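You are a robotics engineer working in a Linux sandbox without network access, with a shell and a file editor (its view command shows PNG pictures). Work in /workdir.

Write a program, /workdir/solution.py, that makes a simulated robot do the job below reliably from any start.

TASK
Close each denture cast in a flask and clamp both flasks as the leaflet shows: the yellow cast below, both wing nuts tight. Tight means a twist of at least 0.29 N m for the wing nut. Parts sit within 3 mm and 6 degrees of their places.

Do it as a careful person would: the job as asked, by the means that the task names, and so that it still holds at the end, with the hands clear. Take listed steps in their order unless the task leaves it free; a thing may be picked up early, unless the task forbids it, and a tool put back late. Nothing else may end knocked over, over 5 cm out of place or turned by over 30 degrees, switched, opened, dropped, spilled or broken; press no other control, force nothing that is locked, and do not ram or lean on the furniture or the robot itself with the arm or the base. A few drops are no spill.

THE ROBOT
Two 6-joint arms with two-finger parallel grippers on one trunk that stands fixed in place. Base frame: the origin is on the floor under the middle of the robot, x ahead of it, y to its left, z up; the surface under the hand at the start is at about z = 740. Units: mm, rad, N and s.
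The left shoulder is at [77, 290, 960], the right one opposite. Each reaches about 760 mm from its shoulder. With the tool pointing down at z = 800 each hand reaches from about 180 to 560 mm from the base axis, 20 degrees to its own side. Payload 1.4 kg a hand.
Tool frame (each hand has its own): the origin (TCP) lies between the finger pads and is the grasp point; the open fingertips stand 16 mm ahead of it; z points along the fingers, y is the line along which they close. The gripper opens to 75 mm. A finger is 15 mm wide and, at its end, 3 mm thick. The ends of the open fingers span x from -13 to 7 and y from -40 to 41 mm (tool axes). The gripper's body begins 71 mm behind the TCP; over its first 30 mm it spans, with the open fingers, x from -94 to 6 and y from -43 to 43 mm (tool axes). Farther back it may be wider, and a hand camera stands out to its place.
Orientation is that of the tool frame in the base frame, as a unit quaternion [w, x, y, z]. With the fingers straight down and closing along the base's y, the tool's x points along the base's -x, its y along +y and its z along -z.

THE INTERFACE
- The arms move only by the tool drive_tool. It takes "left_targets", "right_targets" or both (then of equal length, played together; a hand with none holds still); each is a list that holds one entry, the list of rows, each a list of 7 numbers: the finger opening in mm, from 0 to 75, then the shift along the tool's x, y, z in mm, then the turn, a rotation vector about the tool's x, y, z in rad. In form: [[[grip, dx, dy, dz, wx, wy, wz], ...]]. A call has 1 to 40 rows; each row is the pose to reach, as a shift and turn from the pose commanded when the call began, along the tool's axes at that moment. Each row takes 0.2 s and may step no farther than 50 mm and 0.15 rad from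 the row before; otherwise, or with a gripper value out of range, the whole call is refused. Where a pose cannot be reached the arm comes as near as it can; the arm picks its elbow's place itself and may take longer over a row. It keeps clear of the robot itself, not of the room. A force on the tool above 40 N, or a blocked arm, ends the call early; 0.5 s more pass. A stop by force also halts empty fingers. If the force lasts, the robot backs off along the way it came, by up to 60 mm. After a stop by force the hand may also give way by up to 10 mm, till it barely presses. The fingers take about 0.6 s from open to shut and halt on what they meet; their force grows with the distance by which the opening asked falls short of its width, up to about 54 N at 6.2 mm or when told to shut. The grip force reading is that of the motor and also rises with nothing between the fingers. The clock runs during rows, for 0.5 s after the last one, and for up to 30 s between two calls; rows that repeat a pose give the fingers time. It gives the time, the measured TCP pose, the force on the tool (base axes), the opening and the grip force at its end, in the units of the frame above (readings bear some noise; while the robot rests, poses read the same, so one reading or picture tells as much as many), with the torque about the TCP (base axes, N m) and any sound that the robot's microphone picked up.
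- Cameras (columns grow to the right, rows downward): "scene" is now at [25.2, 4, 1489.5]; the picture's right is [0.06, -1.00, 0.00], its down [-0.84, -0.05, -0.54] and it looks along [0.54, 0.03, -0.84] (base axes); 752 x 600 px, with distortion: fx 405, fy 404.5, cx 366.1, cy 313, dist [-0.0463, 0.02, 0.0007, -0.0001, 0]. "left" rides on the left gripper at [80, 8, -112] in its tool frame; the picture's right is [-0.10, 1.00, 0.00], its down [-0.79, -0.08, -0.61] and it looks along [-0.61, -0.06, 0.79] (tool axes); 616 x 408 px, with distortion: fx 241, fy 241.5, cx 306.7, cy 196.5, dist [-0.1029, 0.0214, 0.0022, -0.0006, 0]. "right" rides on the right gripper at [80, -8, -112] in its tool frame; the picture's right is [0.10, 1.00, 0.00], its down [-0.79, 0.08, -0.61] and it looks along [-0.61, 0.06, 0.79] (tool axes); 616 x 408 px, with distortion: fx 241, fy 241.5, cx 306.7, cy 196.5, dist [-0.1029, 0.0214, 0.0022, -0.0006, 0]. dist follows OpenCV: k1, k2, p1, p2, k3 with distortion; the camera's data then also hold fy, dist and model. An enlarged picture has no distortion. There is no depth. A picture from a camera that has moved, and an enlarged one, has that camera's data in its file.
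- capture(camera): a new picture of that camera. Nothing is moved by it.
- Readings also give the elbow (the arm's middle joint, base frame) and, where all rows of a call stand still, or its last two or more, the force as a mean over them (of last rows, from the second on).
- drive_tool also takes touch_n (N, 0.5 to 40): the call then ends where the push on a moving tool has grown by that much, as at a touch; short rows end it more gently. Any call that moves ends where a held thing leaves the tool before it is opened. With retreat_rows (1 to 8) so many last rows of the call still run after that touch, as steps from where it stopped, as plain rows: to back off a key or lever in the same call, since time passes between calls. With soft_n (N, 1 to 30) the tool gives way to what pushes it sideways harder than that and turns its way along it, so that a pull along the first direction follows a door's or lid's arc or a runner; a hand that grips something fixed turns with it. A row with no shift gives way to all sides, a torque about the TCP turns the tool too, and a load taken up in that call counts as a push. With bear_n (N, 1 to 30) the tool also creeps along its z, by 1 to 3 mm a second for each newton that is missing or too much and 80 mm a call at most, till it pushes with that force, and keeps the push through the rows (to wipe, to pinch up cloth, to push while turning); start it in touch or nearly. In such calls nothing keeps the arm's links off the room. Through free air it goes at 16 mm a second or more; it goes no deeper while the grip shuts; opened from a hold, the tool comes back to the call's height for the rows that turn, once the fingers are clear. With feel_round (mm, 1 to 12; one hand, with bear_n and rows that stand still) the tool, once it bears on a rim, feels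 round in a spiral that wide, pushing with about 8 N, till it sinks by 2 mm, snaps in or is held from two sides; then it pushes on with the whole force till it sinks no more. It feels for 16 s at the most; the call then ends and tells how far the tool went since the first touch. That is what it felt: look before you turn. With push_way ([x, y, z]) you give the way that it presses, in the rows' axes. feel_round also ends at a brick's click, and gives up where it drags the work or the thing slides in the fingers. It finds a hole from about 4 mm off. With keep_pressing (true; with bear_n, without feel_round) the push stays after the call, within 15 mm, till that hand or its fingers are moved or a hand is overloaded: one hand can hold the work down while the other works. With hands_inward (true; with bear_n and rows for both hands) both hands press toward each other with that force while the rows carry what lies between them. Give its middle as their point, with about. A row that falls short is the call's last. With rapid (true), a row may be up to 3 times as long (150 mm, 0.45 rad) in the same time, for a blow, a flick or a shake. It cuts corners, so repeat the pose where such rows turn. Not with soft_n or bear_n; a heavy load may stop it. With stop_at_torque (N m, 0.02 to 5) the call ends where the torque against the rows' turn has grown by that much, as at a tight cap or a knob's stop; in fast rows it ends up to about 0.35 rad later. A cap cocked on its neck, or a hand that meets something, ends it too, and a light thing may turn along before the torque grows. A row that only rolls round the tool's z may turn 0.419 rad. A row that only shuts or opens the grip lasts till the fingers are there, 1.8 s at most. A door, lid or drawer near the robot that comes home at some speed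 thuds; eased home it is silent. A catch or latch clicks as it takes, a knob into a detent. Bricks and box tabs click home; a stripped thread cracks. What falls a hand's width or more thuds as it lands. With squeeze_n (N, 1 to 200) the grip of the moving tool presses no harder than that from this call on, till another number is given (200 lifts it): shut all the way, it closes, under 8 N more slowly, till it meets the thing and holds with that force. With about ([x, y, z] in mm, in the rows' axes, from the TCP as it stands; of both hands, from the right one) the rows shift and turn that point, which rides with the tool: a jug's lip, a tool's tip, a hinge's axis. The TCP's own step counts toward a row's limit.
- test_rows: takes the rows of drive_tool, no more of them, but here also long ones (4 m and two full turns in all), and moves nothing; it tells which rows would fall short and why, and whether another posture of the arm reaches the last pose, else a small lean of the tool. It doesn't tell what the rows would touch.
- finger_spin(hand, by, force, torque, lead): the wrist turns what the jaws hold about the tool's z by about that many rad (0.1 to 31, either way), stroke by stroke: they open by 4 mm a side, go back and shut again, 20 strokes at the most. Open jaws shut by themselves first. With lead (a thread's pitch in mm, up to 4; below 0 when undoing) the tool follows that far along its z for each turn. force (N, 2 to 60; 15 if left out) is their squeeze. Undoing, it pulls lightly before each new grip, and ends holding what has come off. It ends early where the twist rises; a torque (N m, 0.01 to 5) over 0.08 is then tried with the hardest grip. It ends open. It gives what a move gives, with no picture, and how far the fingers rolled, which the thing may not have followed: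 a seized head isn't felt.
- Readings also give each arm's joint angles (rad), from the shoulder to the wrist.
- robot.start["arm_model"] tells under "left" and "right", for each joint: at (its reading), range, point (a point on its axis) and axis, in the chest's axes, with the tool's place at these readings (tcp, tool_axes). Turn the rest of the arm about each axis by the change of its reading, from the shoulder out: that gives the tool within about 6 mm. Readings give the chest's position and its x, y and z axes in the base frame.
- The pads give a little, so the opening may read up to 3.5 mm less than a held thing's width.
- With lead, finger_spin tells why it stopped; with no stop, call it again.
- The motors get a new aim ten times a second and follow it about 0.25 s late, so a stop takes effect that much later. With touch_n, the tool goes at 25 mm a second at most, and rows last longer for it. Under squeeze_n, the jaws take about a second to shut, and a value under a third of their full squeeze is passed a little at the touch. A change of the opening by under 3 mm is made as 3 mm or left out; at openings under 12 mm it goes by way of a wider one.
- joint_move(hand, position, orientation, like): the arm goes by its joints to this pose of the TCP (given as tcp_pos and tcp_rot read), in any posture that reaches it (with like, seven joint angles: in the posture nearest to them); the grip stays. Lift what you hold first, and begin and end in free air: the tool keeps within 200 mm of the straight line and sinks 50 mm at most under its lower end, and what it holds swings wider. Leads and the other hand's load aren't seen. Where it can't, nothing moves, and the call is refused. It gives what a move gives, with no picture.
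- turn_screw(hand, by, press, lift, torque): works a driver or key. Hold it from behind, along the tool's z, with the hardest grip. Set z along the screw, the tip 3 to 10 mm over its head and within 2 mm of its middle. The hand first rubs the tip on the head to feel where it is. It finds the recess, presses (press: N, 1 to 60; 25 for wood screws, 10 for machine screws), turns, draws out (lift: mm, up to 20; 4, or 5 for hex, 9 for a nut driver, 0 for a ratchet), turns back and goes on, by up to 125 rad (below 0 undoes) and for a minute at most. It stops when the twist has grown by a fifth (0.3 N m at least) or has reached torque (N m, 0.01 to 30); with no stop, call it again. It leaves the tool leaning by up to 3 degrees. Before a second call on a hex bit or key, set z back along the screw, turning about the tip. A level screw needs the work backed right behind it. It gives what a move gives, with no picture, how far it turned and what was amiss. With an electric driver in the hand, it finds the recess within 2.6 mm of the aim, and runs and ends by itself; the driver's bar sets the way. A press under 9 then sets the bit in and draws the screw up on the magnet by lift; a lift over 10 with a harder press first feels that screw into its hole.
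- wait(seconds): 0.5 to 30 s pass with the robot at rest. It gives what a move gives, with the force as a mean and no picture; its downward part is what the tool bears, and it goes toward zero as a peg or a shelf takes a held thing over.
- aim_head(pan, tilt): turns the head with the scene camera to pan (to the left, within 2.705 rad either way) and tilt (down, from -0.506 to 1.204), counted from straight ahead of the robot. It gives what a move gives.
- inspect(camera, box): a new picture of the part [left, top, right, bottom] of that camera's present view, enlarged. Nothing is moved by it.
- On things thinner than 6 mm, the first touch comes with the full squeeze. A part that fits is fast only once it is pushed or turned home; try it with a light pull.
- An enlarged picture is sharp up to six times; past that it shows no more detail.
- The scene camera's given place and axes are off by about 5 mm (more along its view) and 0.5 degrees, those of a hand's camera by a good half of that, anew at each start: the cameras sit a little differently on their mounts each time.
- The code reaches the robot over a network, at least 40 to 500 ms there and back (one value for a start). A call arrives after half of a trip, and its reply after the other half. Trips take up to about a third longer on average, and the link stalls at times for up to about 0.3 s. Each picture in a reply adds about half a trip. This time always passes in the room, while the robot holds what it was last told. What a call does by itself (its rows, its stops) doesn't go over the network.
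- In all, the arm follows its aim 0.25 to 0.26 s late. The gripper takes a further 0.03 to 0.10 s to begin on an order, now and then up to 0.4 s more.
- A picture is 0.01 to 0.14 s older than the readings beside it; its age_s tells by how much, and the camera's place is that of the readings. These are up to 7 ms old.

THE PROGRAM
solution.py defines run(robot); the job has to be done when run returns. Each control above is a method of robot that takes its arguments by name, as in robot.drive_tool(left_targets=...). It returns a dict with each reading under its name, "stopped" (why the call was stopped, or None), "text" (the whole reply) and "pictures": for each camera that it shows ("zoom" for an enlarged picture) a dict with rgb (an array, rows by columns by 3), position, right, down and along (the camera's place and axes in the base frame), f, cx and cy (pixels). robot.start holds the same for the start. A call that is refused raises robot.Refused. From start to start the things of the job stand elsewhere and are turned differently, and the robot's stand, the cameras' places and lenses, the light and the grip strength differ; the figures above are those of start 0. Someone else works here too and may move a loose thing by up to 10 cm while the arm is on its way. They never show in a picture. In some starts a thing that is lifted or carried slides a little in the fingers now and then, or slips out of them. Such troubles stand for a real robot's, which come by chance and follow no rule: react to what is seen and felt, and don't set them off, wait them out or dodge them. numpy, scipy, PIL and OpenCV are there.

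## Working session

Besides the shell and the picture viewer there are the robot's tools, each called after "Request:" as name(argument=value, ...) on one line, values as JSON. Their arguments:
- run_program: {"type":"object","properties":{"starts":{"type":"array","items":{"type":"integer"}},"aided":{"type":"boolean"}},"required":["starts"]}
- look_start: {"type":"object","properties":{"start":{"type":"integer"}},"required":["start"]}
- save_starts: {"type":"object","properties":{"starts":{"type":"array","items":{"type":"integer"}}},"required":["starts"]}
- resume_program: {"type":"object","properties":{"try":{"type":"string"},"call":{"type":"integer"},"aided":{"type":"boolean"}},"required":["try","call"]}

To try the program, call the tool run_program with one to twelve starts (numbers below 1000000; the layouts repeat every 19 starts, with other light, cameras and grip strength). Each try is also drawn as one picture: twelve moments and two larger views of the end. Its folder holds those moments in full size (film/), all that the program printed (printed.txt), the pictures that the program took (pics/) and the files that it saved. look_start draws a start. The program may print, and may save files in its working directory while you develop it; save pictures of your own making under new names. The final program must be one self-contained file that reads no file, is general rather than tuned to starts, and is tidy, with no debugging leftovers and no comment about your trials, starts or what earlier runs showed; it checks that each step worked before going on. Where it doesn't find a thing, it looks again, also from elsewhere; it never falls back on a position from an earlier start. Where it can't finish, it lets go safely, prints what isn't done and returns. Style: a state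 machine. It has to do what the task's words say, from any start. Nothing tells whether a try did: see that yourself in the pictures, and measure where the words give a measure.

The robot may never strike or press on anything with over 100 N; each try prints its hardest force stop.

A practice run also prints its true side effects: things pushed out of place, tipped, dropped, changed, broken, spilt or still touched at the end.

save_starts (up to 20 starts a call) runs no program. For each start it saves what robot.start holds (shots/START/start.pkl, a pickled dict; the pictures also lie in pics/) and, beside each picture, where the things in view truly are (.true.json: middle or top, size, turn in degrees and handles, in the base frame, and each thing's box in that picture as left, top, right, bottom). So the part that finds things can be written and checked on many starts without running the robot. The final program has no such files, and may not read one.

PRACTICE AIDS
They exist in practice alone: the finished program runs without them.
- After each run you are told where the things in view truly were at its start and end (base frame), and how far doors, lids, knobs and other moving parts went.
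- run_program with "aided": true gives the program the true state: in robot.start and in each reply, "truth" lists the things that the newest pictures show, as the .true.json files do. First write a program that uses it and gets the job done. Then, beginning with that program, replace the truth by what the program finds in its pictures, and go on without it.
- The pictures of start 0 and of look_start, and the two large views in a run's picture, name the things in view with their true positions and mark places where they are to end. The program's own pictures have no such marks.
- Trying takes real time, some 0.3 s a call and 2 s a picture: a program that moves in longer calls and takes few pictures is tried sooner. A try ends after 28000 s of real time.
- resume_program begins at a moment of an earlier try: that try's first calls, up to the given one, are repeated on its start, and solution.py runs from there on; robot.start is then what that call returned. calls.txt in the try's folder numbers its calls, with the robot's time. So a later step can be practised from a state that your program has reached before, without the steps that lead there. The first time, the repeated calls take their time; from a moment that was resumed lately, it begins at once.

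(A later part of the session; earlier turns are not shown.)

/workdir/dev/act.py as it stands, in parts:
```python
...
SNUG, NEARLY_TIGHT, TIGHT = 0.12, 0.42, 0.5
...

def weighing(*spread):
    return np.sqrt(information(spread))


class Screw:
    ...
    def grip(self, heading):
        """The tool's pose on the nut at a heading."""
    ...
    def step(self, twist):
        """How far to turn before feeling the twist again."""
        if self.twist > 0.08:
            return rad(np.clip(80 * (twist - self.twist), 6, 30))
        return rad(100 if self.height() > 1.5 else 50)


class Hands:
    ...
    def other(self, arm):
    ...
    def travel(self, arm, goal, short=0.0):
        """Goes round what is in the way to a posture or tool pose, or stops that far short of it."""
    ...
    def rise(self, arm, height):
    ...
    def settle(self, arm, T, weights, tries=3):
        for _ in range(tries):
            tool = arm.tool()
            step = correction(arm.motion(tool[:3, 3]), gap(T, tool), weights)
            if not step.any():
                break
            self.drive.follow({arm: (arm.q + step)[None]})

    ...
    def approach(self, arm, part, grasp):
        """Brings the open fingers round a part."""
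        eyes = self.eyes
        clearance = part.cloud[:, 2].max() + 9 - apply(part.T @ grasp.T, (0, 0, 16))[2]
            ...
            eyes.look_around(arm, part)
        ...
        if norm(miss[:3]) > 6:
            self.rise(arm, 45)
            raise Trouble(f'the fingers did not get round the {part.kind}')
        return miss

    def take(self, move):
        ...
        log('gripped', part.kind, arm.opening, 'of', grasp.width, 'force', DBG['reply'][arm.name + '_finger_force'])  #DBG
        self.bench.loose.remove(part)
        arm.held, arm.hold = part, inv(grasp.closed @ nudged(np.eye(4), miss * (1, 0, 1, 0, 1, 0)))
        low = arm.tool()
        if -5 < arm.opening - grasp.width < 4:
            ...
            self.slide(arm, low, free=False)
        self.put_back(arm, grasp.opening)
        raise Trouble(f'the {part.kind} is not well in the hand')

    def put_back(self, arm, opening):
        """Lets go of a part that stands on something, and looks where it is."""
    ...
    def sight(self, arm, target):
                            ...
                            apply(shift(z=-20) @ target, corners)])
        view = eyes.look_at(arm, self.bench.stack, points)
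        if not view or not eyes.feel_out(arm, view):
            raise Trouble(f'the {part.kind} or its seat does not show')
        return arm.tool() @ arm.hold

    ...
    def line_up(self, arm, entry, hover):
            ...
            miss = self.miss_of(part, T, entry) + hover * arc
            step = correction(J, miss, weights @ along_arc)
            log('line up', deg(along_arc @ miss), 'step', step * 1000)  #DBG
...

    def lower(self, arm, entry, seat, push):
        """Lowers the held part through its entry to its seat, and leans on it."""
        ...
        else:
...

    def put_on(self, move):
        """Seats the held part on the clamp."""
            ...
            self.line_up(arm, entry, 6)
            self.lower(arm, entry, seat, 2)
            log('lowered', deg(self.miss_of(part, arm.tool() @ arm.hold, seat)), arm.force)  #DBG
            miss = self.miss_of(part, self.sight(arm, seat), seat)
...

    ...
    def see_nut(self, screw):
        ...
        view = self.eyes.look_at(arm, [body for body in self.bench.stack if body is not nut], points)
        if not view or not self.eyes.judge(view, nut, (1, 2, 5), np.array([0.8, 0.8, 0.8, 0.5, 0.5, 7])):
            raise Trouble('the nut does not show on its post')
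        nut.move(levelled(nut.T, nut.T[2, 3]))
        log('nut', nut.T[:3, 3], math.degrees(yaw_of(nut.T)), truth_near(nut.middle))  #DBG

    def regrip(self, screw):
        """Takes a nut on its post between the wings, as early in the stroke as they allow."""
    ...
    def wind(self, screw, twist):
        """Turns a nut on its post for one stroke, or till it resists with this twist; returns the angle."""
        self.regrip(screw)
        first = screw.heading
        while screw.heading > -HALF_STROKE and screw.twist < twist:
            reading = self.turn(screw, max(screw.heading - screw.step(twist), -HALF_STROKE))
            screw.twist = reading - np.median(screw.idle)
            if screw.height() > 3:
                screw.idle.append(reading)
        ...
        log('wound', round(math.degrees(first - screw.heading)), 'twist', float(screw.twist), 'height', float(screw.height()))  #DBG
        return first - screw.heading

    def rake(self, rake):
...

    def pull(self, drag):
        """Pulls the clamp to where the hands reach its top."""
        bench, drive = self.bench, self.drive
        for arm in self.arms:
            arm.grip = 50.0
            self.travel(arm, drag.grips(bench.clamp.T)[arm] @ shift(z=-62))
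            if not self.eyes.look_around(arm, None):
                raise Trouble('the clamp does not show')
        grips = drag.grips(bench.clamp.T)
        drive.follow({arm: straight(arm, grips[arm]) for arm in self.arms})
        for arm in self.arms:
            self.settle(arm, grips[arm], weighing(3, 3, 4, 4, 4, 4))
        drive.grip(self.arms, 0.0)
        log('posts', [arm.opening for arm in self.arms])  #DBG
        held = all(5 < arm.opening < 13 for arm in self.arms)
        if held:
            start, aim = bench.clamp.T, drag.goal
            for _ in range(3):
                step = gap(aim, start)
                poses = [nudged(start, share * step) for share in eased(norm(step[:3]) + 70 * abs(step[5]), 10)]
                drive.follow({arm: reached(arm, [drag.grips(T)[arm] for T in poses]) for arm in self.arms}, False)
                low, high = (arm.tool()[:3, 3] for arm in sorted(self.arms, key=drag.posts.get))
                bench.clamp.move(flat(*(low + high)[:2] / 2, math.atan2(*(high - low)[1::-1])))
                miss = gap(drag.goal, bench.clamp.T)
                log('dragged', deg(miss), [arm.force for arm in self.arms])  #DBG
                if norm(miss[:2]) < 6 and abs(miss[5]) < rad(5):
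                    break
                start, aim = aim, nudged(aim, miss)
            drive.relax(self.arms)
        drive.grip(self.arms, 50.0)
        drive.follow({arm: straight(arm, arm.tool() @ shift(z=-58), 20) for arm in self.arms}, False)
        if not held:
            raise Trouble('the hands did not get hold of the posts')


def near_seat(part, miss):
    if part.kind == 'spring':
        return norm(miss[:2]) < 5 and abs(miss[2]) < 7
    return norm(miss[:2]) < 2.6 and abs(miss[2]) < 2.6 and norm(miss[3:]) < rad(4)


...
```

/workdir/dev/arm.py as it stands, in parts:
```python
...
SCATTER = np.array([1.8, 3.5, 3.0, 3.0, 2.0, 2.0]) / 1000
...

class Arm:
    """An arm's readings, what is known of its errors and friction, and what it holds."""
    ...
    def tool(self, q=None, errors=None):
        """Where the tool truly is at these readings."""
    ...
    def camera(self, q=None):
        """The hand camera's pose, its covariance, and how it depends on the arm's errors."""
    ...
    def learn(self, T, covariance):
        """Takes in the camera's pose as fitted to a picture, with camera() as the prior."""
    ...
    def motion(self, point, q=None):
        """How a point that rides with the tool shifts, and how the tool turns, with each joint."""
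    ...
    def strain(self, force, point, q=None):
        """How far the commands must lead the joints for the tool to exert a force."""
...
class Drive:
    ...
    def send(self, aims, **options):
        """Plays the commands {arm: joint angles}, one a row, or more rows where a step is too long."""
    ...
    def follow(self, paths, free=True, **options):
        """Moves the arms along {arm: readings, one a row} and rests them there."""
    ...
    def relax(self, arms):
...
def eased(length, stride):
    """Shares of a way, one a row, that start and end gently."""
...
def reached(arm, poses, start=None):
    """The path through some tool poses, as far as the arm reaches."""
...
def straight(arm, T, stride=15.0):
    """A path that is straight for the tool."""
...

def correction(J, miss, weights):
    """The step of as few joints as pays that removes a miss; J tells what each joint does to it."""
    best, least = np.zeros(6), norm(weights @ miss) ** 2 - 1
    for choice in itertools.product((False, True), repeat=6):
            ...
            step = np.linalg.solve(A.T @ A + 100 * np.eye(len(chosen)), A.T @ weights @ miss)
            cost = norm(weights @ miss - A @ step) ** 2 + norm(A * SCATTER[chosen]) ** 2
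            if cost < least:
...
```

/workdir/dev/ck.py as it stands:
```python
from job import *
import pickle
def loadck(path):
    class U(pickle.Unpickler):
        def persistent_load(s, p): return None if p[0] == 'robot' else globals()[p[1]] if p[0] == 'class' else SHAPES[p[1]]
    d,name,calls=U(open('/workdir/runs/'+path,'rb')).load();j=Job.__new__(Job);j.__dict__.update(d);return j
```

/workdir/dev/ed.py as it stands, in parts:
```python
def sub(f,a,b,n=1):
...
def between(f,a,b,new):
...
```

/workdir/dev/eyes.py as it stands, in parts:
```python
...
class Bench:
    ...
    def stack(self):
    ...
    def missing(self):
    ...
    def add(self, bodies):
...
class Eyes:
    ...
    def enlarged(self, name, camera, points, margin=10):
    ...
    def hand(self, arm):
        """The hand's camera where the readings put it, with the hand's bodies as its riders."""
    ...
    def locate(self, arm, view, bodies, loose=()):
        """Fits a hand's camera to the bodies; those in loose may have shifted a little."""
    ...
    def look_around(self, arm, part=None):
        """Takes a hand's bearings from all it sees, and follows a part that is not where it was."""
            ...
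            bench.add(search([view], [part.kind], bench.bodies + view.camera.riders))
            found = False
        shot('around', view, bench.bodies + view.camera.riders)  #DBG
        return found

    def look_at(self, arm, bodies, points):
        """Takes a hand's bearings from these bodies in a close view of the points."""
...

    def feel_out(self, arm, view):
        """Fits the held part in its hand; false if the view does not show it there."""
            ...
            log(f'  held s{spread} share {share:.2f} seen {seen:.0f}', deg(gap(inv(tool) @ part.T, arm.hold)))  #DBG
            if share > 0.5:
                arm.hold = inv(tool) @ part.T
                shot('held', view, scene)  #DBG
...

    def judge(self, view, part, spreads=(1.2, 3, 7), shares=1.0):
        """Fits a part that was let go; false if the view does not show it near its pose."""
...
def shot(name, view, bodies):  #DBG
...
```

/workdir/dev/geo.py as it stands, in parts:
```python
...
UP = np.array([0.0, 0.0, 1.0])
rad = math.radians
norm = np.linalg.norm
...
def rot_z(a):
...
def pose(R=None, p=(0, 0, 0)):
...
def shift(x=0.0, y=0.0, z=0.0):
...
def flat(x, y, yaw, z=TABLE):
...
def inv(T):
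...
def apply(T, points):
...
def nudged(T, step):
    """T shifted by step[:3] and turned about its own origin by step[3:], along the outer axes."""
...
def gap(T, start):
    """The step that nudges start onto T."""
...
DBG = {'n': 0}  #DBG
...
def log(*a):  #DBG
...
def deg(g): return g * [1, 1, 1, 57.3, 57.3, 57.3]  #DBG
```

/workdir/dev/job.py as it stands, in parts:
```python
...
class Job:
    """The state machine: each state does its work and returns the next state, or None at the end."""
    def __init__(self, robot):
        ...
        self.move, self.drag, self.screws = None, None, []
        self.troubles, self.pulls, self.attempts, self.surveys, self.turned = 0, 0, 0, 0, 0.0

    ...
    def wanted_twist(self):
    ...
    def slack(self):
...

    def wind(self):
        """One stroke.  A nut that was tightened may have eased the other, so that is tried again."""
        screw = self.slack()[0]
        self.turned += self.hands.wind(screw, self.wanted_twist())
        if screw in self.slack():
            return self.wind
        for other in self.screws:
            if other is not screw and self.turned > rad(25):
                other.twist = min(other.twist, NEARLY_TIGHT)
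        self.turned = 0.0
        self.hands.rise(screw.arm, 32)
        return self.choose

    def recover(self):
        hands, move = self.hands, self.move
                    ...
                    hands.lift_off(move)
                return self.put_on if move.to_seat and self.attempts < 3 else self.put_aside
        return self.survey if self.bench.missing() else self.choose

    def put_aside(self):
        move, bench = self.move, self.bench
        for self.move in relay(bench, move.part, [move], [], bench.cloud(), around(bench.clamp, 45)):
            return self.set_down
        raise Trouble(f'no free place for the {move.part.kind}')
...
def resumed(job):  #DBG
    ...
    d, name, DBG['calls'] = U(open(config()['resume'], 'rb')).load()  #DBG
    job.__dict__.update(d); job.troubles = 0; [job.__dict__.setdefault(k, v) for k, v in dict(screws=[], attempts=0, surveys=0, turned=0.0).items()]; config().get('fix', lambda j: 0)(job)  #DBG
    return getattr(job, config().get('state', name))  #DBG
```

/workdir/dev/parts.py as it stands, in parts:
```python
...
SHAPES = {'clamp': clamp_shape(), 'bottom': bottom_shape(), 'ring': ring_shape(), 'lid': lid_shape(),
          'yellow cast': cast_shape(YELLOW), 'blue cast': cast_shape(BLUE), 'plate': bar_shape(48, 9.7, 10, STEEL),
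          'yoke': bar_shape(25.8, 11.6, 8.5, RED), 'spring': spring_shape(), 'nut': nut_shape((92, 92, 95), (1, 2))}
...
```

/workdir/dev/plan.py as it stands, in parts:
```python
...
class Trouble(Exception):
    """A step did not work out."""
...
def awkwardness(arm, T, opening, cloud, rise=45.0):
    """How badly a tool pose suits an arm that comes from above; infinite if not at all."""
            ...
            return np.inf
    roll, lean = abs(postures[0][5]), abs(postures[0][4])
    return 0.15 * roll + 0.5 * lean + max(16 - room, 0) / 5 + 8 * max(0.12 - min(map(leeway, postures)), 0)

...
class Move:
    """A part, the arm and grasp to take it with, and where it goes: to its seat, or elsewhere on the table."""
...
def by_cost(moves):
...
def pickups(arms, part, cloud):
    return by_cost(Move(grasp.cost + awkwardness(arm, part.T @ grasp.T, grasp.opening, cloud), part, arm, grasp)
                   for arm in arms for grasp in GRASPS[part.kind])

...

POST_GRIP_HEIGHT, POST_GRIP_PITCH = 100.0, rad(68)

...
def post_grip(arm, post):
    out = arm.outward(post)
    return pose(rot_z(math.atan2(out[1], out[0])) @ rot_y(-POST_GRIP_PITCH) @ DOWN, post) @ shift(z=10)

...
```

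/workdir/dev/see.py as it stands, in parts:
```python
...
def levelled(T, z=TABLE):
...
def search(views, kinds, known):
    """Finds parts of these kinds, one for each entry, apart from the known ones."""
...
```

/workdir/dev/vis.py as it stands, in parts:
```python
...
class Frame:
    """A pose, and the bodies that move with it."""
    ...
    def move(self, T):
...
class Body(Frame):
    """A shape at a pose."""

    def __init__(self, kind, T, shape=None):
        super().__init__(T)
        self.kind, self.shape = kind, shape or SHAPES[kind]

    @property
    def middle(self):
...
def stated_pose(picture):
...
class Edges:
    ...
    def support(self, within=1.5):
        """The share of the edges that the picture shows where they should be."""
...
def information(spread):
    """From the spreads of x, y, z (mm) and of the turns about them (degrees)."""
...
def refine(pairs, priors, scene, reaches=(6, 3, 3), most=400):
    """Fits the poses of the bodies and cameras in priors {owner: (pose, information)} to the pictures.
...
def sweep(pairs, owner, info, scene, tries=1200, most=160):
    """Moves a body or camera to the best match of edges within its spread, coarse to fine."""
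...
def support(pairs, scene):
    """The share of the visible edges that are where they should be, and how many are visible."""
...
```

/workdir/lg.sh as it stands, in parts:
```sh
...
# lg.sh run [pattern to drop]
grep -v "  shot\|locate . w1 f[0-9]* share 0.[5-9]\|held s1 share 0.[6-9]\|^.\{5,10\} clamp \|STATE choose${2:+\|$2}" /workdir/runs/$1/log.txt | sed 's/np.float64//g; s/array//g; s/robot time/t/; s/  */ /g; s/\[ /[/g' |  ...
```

```bash
cd /workdir/dev; mkdir -p bak2; cp *.py bak2/; python3 - <<'E'
from ed import *
# A tightening
between('job.py',"    def wind(self):","    def recover",'''    def wind(self):
        """One stroke.  The nut that was tightened last may have eased the other, so that is tried once more."""
        screw = self.slack()[0]
        self.hands.wind(screw, self.wanted_twist())
        if screw in self.slack():
            return self.wind
        if screw is not self.screws[0]:
            self.screws[0].twist = NEARLY_TIGHT
        self.hands.rise(screw.arm, 32)
        return self.choose

''')
sub('job.py',"self.troubles, self.pulls, self.attempts, self.surveys, self.turned = 0, 0, 0, 0, 0.0","self.troubles, self.pulls, self.attempts, self.surveys = 0, 0, 0, 0")
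sub('act.py',"return rad(np.clip(80 * (twist - self.twist), 6, 30))","return rad(np.clip(50 * (twist - self.twist), 8, 20))")
sub('act.py','''till it resists with this twist; returns the angle."""
        self.regrip(screw)
        first = screw.heading
''','''till it resists with this twist."""
        self.regrip(screw)
        first = screw.heading  #DBG
''')
sub('act.py',"        return first - screw.heading\n","")
sub('act.py',"            screw.twist = reading - np.median(screw.idle)\n","            screw.twist = max(reading - np.median(screw.idle), screw.twist - 0.15)\n")
# C recover
sub('job.py',"""else self.put_aside
        return self.survey if self.bench.missing() else self.choose""","""else self.put_aside
        return self.survey""")
sub('job.py',"""        move, bench = self.move, self.bench
        for self.move""","""        move, bench = self.move, self.bench
        move.part.botched.append(move.grasp)
        for self.move""")
sub('vis.py',"        self.kind, self.shape = kind, shape or SHAPES[kind]\n","        self.kind, self.shape = kind, shape or SHAPES[kind]\n        self.botched = []\n")
sub('vis.py','    """A shape at a pose."""','    """A shape at a pose, and the grasps that have failed on it."""')
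sub('plan.py',"""    return by_cost(Move(grasp.cost + awkwardness(arm, part.T @ grasp.T, grasp.opening, cloud), part, arm, grasp)
""","""    def failures(grasp):
        return sum(norm(gap(grasp.T, other.T) * (1, 1, 1, 40, 40, 40)) < 18 for other in part.botched)

    return by_cost(Move(grasp.cost + failures(grasp) + awkwardness(arm, part.T @ grasp.T, grasp.opening, cloud), part, arm, grasp)
""")
sub('act.py',"""            self.rise(arm, 45)
            raise Trouble(f'the fingers did not""","""            part.botched.append(grasp)
            self.rise(arm, 45)
            raise Trouble(f'the fingers did not""")
sub('act.py',"""        self.put_back(arm, grasp.opening)
        raise Trouble(f'the {part.kind} is not well""","""        part.botched.append(grasp)
        self.put_back(arm, grasp.opening)
        raise Trouble(f'the {part.kind} is not well""")
# D elbow
sub('plan.py',"""    roll, lean = abs(postures[0][5]), abs(postures[0][4])
    return 0.15 * roll + 0.5 * lean + max(16 - room, 0) / 5 + 8 * max(0.12 - min(map(leeway, postures)), 0)""",
"""    roll, lean, cramp = abs(postures[0][5]), abs(postures[0][4]), max(0.12 - min(map(leeway, postures)), 0)
    return 0.15 * roll + 0.5 * lean + max(16 - room, 0) / 5 + 8 * cramp + 1.5 * stretch(postures[0])""")
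sub('arm.py',"class Arm:",'''def stretch(q):
    """From 0 for a bent elbow to 1 for one so straight that it can't be steered well."""
    return min(max(1.0 - q[2], 0) / 0.35, 1.0)


class Arm:''')
sub('arm.py','''def correction(J, miss, weights):
    """The step of as few joints as pays that removes a miss; J tells what each joint does to it."""
''','''def correction(q, J, miss, weights):
    """The step of as few joints as pays that removes a miss; J tells what each joint does to it."""
    scatter = SCATTER + 0.015 * stretch(q) * np.eye(6)[2]
''')
sub('arm.py',"norm(A * SCATTER[chosen])","norm(A * scatter[chosen])")
sub('act.py',"correction(arm.motion(tool[:3, 3])","correction(arm.q, arm.motion(tool[:3, 3])")
sub('act.py',"correction(J, miss, weights @ along_arc)","correction(arm.q, J, miss, weights @ along_arc)")
# head view
sub('eyes.py',"    def feel_out(self",'''    def overlook(self, arm):
        """Takes a hand's bearings from how the head's camera shows its load over the clamp."""
        stack, hand, (T, covariance, _) = self.bench.stack, self.hand(arm), arm.camera()
        head = Frame(stated_pose(self.lenses['scene']) @ self.head_error)
        view = self.enlarged('scene', head, np.vstack([arm.held.cloud, stack[0].cloud]), 4)
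        scene, seat, load = self.bench.bodies + hand.riders, [(view, body) for body in stack], [(view, arm.held)]
        priors = {hand: (T, np.linalg.inv(covariance)), head: (head.T, information((2, 2, 5, 0.15, 0.15, 0.3)))}
        sweep(seat, head, priors[head][1], scene)
        sweep(load, hand, priors[hand][1] / 4, scene)
        H = refine(seat + load, priors, scene, (4, 3, 2), 300)
        log('  overlook', deg(gap(hand.T, T)), support(seat, scene), support(load, scene)); shot('over', view, scene)  #DBG
        if min(support(seat, scene)[0], support(load, scene)[0]) < 0.2:
            return False
        arm.learn(hand.T, np.linalg.inv(H)[:6, :6])
        return True

    def feel_out(self''')
between('act.py',"        view = eyes.look_at(arm, self.bench.stack, points)\n        if not view or not eyes.feel_out","        return arm.tool() @ arm.hold",'''        view = eyes.enlarged(arm.name, eyes.hand(arm), points)
        found = eyes.locate(arm, view, self.bench.stack)
        shot('at', view, self.bench.bodies + view.camera.riders)  #DBG
        if not (eyes.feel_out(arm, view) and (part.kind in ('plate', 'yoke') and eyes.overlook(arm) or found)):
            raise Trouble(f'the {part.kind} or its seat does not show')
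''')
between('act.py',"    def lower(self","    def put_on",'''    def lower(self, arm, entry, seat):
        """Lowers the held part into its entry by the upper arm alone, and leans on it."""
        T = arm.tool() @ arm.hold
        per_mm = -np.eye(6)[1] / arm.motion(T[:3, 3])[2, 1]
        inside, depth = T[2, 3] - entry[2, 3] + 1.5, min(entry[2, 3] - seat[2, 3], 7)
        path = arm.q + np.outer((inside / 2, inside, inside + depth), per_mm)
        aims = np.where(per_mm != 0, arm.aims(path), arm.aim)
        pressed = aims[-1] + arm.strain(-2 * UP, T[:3, 3])
        self.drive.send({arm: [aims[0], aims[1], aims[1], aims[2], pressed, pressed]})

    def sink(self, arm, seat):
        """Takes the held part down the posts in short steps, and shakes it where it sticks."""
        sticking = 0
        while sticking < 3:
            T = arm.tool() @ arm.hold
            height = T[2, 3] - seat[2, 3]
            if height < 2.5:
                return
            depth = min(height + 1, 6 if sticking else 18)
            shakes = np.repeat(SHAKES, 2, 0) if sticking else np.zeros((0, 6))
            poses = [levelled(T, T[2, 3] - share * depth) for share in eased(depth, 7)]
            poses += [nudged(poses[-1], shake) for shake in shakes] + poses[-1:]
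            path = reached(arm, [T @ inv(arm.hold) for T in poses])
            aims = arm.aims(path) + arm.strain(-2 * UP, T[:3, 3])
            self.drive.send({arm: [*aims[:-1], aims[-2]]})
            sunk = T[2, 3] - (arm.tool() @ arm.hold)[2, 3]
            log('sink', float(height), float(sunk), deg(gap(arm.tool() @ arm.hold, seat)), arm.force)  #DBG
            sticking = sticking + 1 if sunk < depth / 2 else 0

''')
sub('act.py',"            self.lower(arm, entry, seat, 2)\n","            self.lower(arm, entry, seat)\n            if entry[2, 3] > seat[2, 3] + 8:\n                self.sink(arm, seat)\n")
sub('act.py',"\n\n\ndef weighing","""
SHAKES = np.array([(3, 0, 0, 0, -0.02, 0), (-3, 0, 0, 0, 0.02, 0), (0, 3, 0, 0.02, 0, 0.01), (0, -3, 0, -0.02, 0, -0.01), [0] * 6])


def weighing""")
# pull
between('act.py',"    def pull(self","def near_seat",'''    def pull(self, drag):
        """Pulls the clamp to where the hands reach its top."""
        clamp, drive = self.bench.clamp, self.drive
        for arm in self.arms:
            arm.grip = 50.0
            self.travel(arm, drag.grips(clamp.T)[arm] @ shift(z=-62))
            if not self.eyes.look_around(arm, clamp):
                raise Trouble('the clamp is not where it was')
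        grips = drag.grips(clamp.T)
        try:
            drive.follow({arm: straight(arm, grips[arm]) for arm in self.arms})
            for arm in self.arms:
                self.settle(arm, grips[arm], weighing(3, 3, 4, 4, 4, 4))
            drive.grip(self.arms, 0.0)
            log('posts', [arm.opening for arm in self.arms])  #DBG
            if not all(5 < arm.opening < 13 for arm in self.arms):
                raise Trouble('the hands did not get hold of the posts')
            self.haul(drag)
        finally:
            drive.relax(self.arms)
            drive.grip(self.arms, 50.0)
            drive.follow({arm: straight(arm, arm.tool() @ shift(z=-58), 20) for arm in self.arms}, False)

    def haul(self, drag):
        """Moves the gripped clamp to its goal, aiming beyond it by what the arms fall short."""
        clamp = self.bench.clamp
        start, aim = clamp.T, drag.goal
        for _ in range(3):
            step = gap(aim, start)
            poses = [nudged(start, share * step) for share in eased(norm(step[:3]) + 70 * abs(step[5]), 10)]
            try:
                self.drive.follow({arm: reached(arm, [drag.grips(T)[arm] for T in poses]) for arm in self.arms}, False)
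            finally:
                low, high = (apply(arm.tool(), (0, 0, -POST_GRIP_DEPTH)) for arm in sorted(self.arms, key=drag.posts.get))
                clamp.move(flat(*(low + high)[:2] / 2, math.atan2(*(high - low)[1::-1])))
            miss = gap(drag.goal, clamp.T)
            log('dragged', deg(miss), [arm.force for arm in self.arms])  #DBG
            if norm(miss[:2]) < 6 and abs(miss[5]) < rad(5):
                break
            start, aim = aim, nudged(aim, miss)


''')
sub('plan.py',"POST_GRIP_HEIGHT, POST_GRIP_PITCH = 100.0, rad(68)","POST_GRIP_HEIGHT, POST_GRIP_DEPTH, POST_GRIP_PITCH = 100.0, 10.0, rad(68)")
sub('plan.py',"@ shift(z=10)","@ shift(z=POST_GRIP_DEPTH)")
sub('eyes.py',"""            bench.loose.remove(part)
            bench.add(search([view], [part.kind], bench.bodies + view.camera.riders))
            found = False""","""            found = False
            if part in bench.loose:
                bench.loose.remove(part)
                bench.add(search([view], [part.kind], bench.bodies + view.camera.riders))""")
# E nut
between('act.py',"        if not view or not self.eyes.judge(view, nut","        nut.move(levelled",'''        expected = nut.T
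        for turn in np.radians([0, 30, -30, 60, -60, 90]) if view else []:
            nut.move(expected @ pose(rot_z(turn)))
            if self.eyes.judge(view, nut, (1, 2), np.array([0.8, 0.8, 0.8, 0.5, 0.5, 7]), 0.45):
                break
        else:
            nut.move(expected)
            raise Trouble('the nut does not show on its post')
''')
sub('eyes.py',"spreads=(1.2, 3, 7), shares=1.0):","spreads=(1.2, 3, 7), shares=1.0, enough=0.5):")
sub('eyes.py',"""            if share > 0.5:
                shot('judge'""","""            if share > enough:
                shot('judge'""")
sub('job.py',"job.__dict__.update(d); job.troubles = 0;","job.__dict__.update(d); job.troubles = 0; Body.botched = [];")
sub('ck.py',"j=Job.__new__(Job);","Body.botched=[];j=Job.__new__(Job);")
E
ls ../runs/027_start0/ck3[0-4]*; ./build.sh "cap=1200, resume='/workdir/runs/027_start0/ck317_take.pkl', until=lambda j,s: s=='take' and j.move.part.kind=='nut' or j.troubles>3"
```

```text
../runs/027_start0/ck303_put_on.pkl
../runs/027_start0/ck313_leave.pkl
../runs/027_start0/ck316_check.pkl
../runs/027_start0/ck317_choose.pkl
../runs/027_start0/ck317_take.pkl
../runs/027_start0/ck326_put_on.pkl
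```

Request:
resume_program(try="027_start0", call=317, aided=true)

```text
start 0: the program ran to its end; ended at 866 s after 168 calls; force stops 0; side effects: none; picture: runs/032_start0/film.png
truly, at the start (base frame, mm): flask clamp middle [520.0, -22.0, 838.0], turned -52.0 degrees; flask bottom middle [315.0, 178.0, 753.0], turned -91.0 degrees; yellow denture cast middle [320.0, -368.0, 753.0], turned 177.0 degrees; flask ring middle [391.0, 390.0, 756.0], turned -94.0 degrees; flask lid middle [381.0, -210.0, 745.0], turned -53.0 degrees; flask bottom middle [520.0, 171.0, 753.0], turned 175.0 degrees; blue denture cast middle [420.0, -334.0, 753.0], turned 154.0 degrees; flask ring middle [554.0, 322.0, 756.0], turned 8.0 degrees; flask lid middle [578.0, -247.0, 745.0], turned 116.0 degrees; pressure plate middle [319.0, -7.0, 745.0], turned -76.0 degrees; red yoke middle [589.0, -383.0, 746.0], turned -33.0 degrees; green spring middle [653.0, 77.0, 755.0], turned -118.0 degrees; green spring middle [652.0, 147.0, 755.0], turned 157.0 degrees; wing nut middle [537.0, 427.0, 751.0], turned 130.0 degrees
truly, at the end (base frame, mm): flask clamp middle [352.0, -6.0, 838.0], turned -93.0 degrees; flask bottom middle [350.0, -7.0, 767.0], turned -93.0 degrees; flask ring middle [351.0, -6.0, 851.0], turned -92.0 degrees; flask lid middle [349.0, -7.0, 807.0], turned -92.0 degrees; flask bottom middle [351.0, -6.0, 826.0], turned -93.0 degrees; flask ring middle [349.0, -6.0, 792.0], turned -93.0 degrees; flask lid middle [351.0, -7.0, 866.0], turned -92.0 degrees; pressure plate middle [351.0, -6.0, 877.0], turned -93.0 degrees; red yoke middle [352.0, -6.0, 918.0], turned 87.0 degrees; green spring middle [349.0, -73.0, 897.0],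 turned -26.0 degrees; green spring middle [355.0, 62.0, 897.0], turned 157.0 degrees; wing nut middle [537.0, 427.0, 751.0], turned 130.0 degrees; wing nut middle [748.0, 287.0, 751.0], turned 156.0 degrees
take: the spring is not well in the hand
```

```bash
cd /workdir; cat runs/032_start0/log.txt | sed "s/np.float64//g; s/array//g; s/  */ /g; s/\[ /[/g; s/\([0-9]\.[0-9][0-9]\)[0-9]*/\1/g" | cut -c1-150 | grep "line up\|lowered\|seen \[\|SITS\|MOVE\|TROUBLE\|overl\|sink\|BUG\|shot.*over" | head -70
```

```text
 36 c331 overlook [0.5 -1.2 -0.1 0.1 0.1 -0.1] ((0.62), (536.43)) ((0.88), (121.15))
 36 c331 shot 7 over
 36 c331 line up [0.2 -0.7 -7.6 -1.0 -1.5 0.1] step [0.0 18.5 0.0 0.0 0.0 0.0]
 40 c334 overlook [0.1 -0.3 -0.2 0.0 0.0 -0.0] ((0.60), (512.41)) ((0.89), (121.15))
 40 c334 shot 10 over
 40 c334 line up [-0.0 -0.8 1.2 -1.1 -1.4 0.2] step [0.0 0.0 0.0 0.0 0.0 0.0]
 50 c336 sink 54.94 2.28 [-2.0 -0.7 52.7 -0.4 -1.4 -0.4] [3.0 -3.8 4.3]
 57 c337 sink 52.66 9.4 [-1.7 -1.2 43.3 0.2 0.1 -0.5] [-0.4 0.5 -6.2]
 61 c338 sink 43.25 20.95 [-3.3 -2.2 22.3 0.5 0.0 -0.3] [0.6 1.0 -3.8]
 68 c339 sink 22.31 21.99 [-2.9 -2.2 0.3 0.6 -0.1 -0.2] [1.5 1.0 1.8]
 68 c339 lowered [2.9 2.2 -0.3 -0.6 0.1 0.2] [1.5 1.0 1.8]
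 71 c341 overlook [0.0 -0.3 -0.2 -0.0 0.0 0.0] ((0.62), (356.78)) ((0.72), (107.37))
 71 c341 shot 13 over
 71 c341 seen [0.9 0.2 -0.9 -0.3 0.2 0.2] ('TRUE', 'pressure plate', [351.0, -7.0, 878.0], -93.0, 1, [871.0, 884.0])
 80 c345 SITS plate [0.9 -0.3 -0.1 0.5 0.2 0.0] [354.6 -7.2 872.0] ('TRUE', 'pressure plate', [351.0, -6.0, 877.0], -93.0, 0, [872.0, 882.0])
 82 c345 MOVE ('spring', 'left', (6.0), 'p', 38, ([655.0, 146.0]), ([480.0, 190.0]))
 106 c359 TROUBLE Trouble('the spring is not well in the hand')
 117 c363 MOVE ('spring', 'left', (6.4), 'p', 44, ([655.0, 149.0]), ([480.0, 190.0]))
 157 c380 MOVE ('spring', 'left', (1.9), 'p', 10, ([483.0, 189.0]), True)
 190 c393 line up [0.5 -2.7 -7.8 -2.8 -1.5 -0.0] step [0.0 26.6 -8.8 0.0 -9.2 0.0]
 193 c395 line up [-0.1 -0.9 -0.2 -3.9 -3.5 0.0] step [0.0 0.0 0.0 0.0 -6.6 -11.4]
 196 c397 line up [0.1 -0.9 -0.3 -4.3 -3.9 -0.0] step [0.0 -48.5 73.2 -65.5 0.0 13.5]
 199 c399 line up [1.1 -1.6 2.5 -3.0 -2.5 0.0] step [0.0 0.0 -8.2 0.0 0.0 9.7]
 202 c401 line up [0.5 -0.5 1.5 -2.7 -2.4 0.0] step [0.0 0.0 0.0 0.0 0.0 0.0]
 213 c403 sink 40.5 30.2 [-2.7 -0.2 10.3 1.0 0.4 0.1] [1.5 -0.3 1.3]
 219 c404 sink 10.3 11.34 [-3.1 -1.2 -1.0 0.5 0.1 0.1] [4.1 -1.3 10.5]
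 219 c404 lowered [3.1 1.2 1.0 -0.5 -0.1 -0.0] [4.1 -1.3 10.5]
 221 c405 seen [1.2 -1.2 0.3 -1.7 -0.9 -0.0] ('TRUE', 'green spring', [355.0, 62.0, 897.0], 157.0, 0, [882.0, 912.0])
 229 c409 SITS spring [1.3 -1.1 0.0 -1.8 -1.6 -0.0] [357.5 61.5 881.7] ('TRUE', 'green spring', [355.0, 62.0, 897.0], 157.0, 0, [882.0, 912.0])
 230 c409 MOVE ('spring', 'left', (6.6), 'p', 50, ([658.0, 75.0]), ([480.0, -170.0]))
 269 c427 MOVE ('spring', 'right', (1.8), 'p', 0, ([476.0, -157.0]), True)
 312 c444 line up [-2.5 1.1 -9.5 2.0 -0.1 -0.0] step [0.0 25.2 0.0 0.0 13.2 -20.8]
 315 c446 line up [0.9 -0.4 1.3 1.0 -1.7 0.0] step [0.0 0.0 0.0 0.0 -4.3 7.6]
 318 c448 line up [0.9 -0.7 1.4 1.3 -1.8 0.0] step [0.0 0.0 0.0 0.0 -5.5 3.7]
 321 c450 line up [-0.3 0.1 1.3 1.8 -1.7 0.0] step [0.0 0.0 0.0 0.0 0.0 0.0]
 330 c452 sink 42.33 26.47 [-2.5 1.1 15.9 0.0 0.2 -0.7] [0.6 0.3 2.1]
 337 c453 sink 15.86 18.06 [-2.4 1.5 -2.2 0.1 0.0 -0.9] [0.9 0.9 8.4]
 337 c453 lowered [2.4 -1.5 2.2 -0.1 -0.0 -0.0] [0.9 0.9 8.4]
 339 c454 seen [2.4 -1.7 1.8 -0.8 -0.1 0.0] ('TRUE', 'green spring', [348.0, -74.0, 897.0], -26.0, 1, [882.0, 912.0])
 348 c458 SITS spring [1.0 -2.2 1.8 -0.7 -0.4 -0.0] [351.4 -73.2 879.9] ('TRUE', 'green spring', [349.0, -73.0, 897.0], -26.0, 0, [882.0, 912.0])
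 349 c458 MOVE ('yoke', 'right', (1.7), 'p', 20, ([591.0, -386.0]), True)
 386 c474 overlook [-0.0 0.7 -0.1 -0.1 -0.1 0.1] ((0.66), (617.27)) ((0.90), (131.90))
 386 c474 shot 73 over
 386 c474 line up [0.9 0.2 -6.7 0.9 -1.2 -0.0] step [0.0 16.8 0.0 0.0 0.0 5.2]
 391 c477 overlook [0.0 0.5 -0.1 -0.0 0.0 -0.0] ((0.64), (570.93)) ((0.90), (133.82))
 391 c477 shot 76 over
 392 c477 line up [0.6 0.4 -1.7 1.1 -1.1 -0.3] step [0.0 0.0 0.0 0.0 0.0 0.0]
 406 c479 sink 14.86 15.72 [0.0 0.0 -0.9 -0.9 0.3 -0.2] [2.4 2.3 8.2]
 406 c479 lowered [-0.0 -0.0 0.9 0.9 -0.3 0.2] [2.4 2.3 8.2]
 412 c481 overlook [0.2 -0.3 0.4 -0.0 0.0 0.1] ((0.56), (503.60)) ((0.85), (123.88))
 412 c481 shot 79 over
 412 c481 seen [0.1 -0.9 0.2 -0.0 -0.2 0.3] ('TRUE', 'red yoke', [352.0, -6.0, 918.0], 87.0, 0, [912.0, 924.0])
 424 c485 SITS yoke [0.2 -1.0 0.0 -0.1 -0.3 0.1] [355.4 -6.5 911.7] ('TRUE', 'red yoke', [352.0, -6.0, 918.0], 87.0, 0, [912.0, 924.0])
 424 c485 MOVE ('nut', 'left', (1.8), 'p', 0, ([541.0, 427.0]), True)
```

```bash
cd /workdir; tail -1 solution.py; grep -B14 -m1 TROUBLE runs/032_start0/log.txt | sed "s/np.float64//g; s/array//g; s/  */ /g" | cut -c1-150; cd dev; python3 v.py 032_start0 7 18r 19 $(grep -m1 "unheld" ../runs/032_start0/log.txt | awk '{print $4}')
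```

```text
CONFIG = dict(cap=1200, resume='/workdir/runs/027_start0/ck317_take.pkl', until=lambda j,s: s=='take' and j.move.part.kind=='nut' or j.troubles>3)  #DBG
 91 c349 shot 17 at
 92 c350 f l n7 [ 0.2 0.4 1.1 -8.2 -0.4 3.7] mm [ 1.3 -0.5 0.3] None [-3.8 2.2 0.3]
 94 c351 f l n1 [ 0.1 -1.1 0.6 4.1 0.0 -1.2] mm [-0.8 0.3 -0.0] None [-1.7 0.3 0.2]
 94 c351 at grasp [ 0.7 0.1 -0.1 0.0 0.2 0.0]
 95 c352 gripped spring 19.9 of 20.6 force 26.8
 98 c353 f l n6 [ 4.3 22.6 -4.8 3.1 0.2 -8.6] mm [ -2.3 3.8 -12.0] spring [ 1.3 -1.3 -1.7]
 98 c354 held s1 share 0.42 seen 67 [ 0.0 -0.1 -0.6 0.3 1.8 -0.2]
 98 c354 held s2.5 share 0.48 seen 64 [ 0.2 -0.3 -0.7 0.9 2.5 -0.9]
 99 c354 held s5 share 0.50 seen 61 [-3.1 -1.2 3.5 2.3 -6.3 -2.1]
 99 c354 shot 18 unheld
 101 c355 f l n5 [ 2.0 0.4 -3.0 6.3 0.3 -2.1] mm [-0.2 1.4 0.1] spring [-2.5 1.3 -0.3]
 105 c358 f l n7 [ 2.2 27.5 -24.8 11.2 0.5 -2.4] mm [ 0.4 1.6 -8.7] None [ 2.0 -0.7 -0.2]
 106 c359 locate l w1 f241 share 0.86 seen 257 [-0.5 0.2 -0.5 -0.0 0.0 0.0]
 106 c359 shot 19 around
 106 c359 TROUBLE Trouble('the spring is not well in the hand')
```

View /workdir/m1.png

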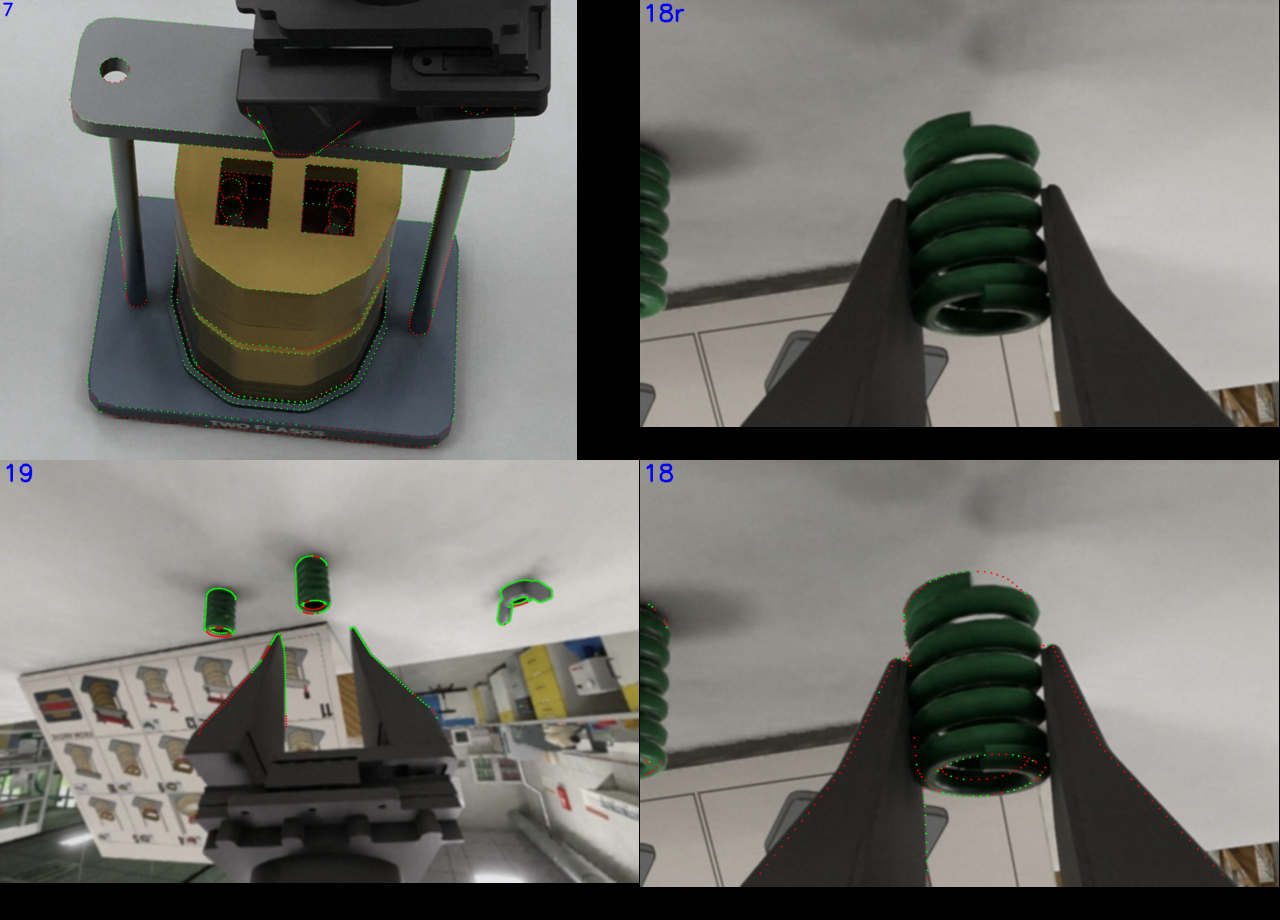

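```bash
cd /workdir/dev; ls; wc -l geo.py mdl.py parts.py vis.py arm.py room.py see.py eyes.py plan.py act.py job.py; cat build.sh
```

```text
K.pkl
P.json
R.pkl
act.py
arm.py
bak
bak2
both.sh
build.sh
cache.pkl
cache.py
ck.py
dbg.py
e1.py
e2.py
e3.py
e4.py
e5.py
e6.py
e7.py
e8.py
ed.py
eyes.py
ffit.py
fit2.py
fitgeo.py
geo.py
job.py
kerr.py
kerr2.py
kin0.py
kin1.py
lay.py
mdl.py
mk.sh
mon.sh
mont.py
o1.txt
o2.txt
par.py
parts.py
parts_old.txt
plan.py
plot.py
room.py
see.py
show.py
t1.py
t10.py
t11.py
t12.py
t13.py
t14.py
t15.py
t16.py
t17.py
t18.py
t19.py
t2.py
t20.py
t21.py
t22.py
t23.py
t24.py
t25.py
t26.py
t27.py
t28.py
t29.py
t3.py
t4.py
t5.py
t6.py
t7.py
t8.py
t9.py
v.py
vis.py
x1.py
x2.py
x3.py
   104 geo.py
   148 mdl.py
   103 parts.py
   300 vis.py
   290 arm.py
   148 room.py
   166 see.py
   230 eyes.py
   306 plan.py
   471 act.py
   227 job.py
  2493 total
#!/bin/bash
# build.sh 'config dict' | final
cd /workdir/dev
cat geo.py mdl.py parts.py vis.py arm.py room.py see.py eyes.py plan.py act.py job.py | grep -v '^from \(geo\|mdl\|parts\|vis\|arm\|room\|see\|eyes\|plan\|act\|job\) import' > /workdir/solution.py
if [ "$1" = final ]; then python3 - <<'P'
import re
s=''.join(l for l in open('/workdir/solution.py') if '#DBG' not in l)
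open('/workdir/solution.py','w').write(re.sub(r'\n{4,}','\n\n\n',s).rstrip()+'\n')
P
else [ -n "$2" ] && cat $2 >> /workdir/solution.py; echo "CONFIG = dict($1)  #DBG" >> /workdir/solution.py; fi
python3 -m py_compile /workdir/solution.py
```

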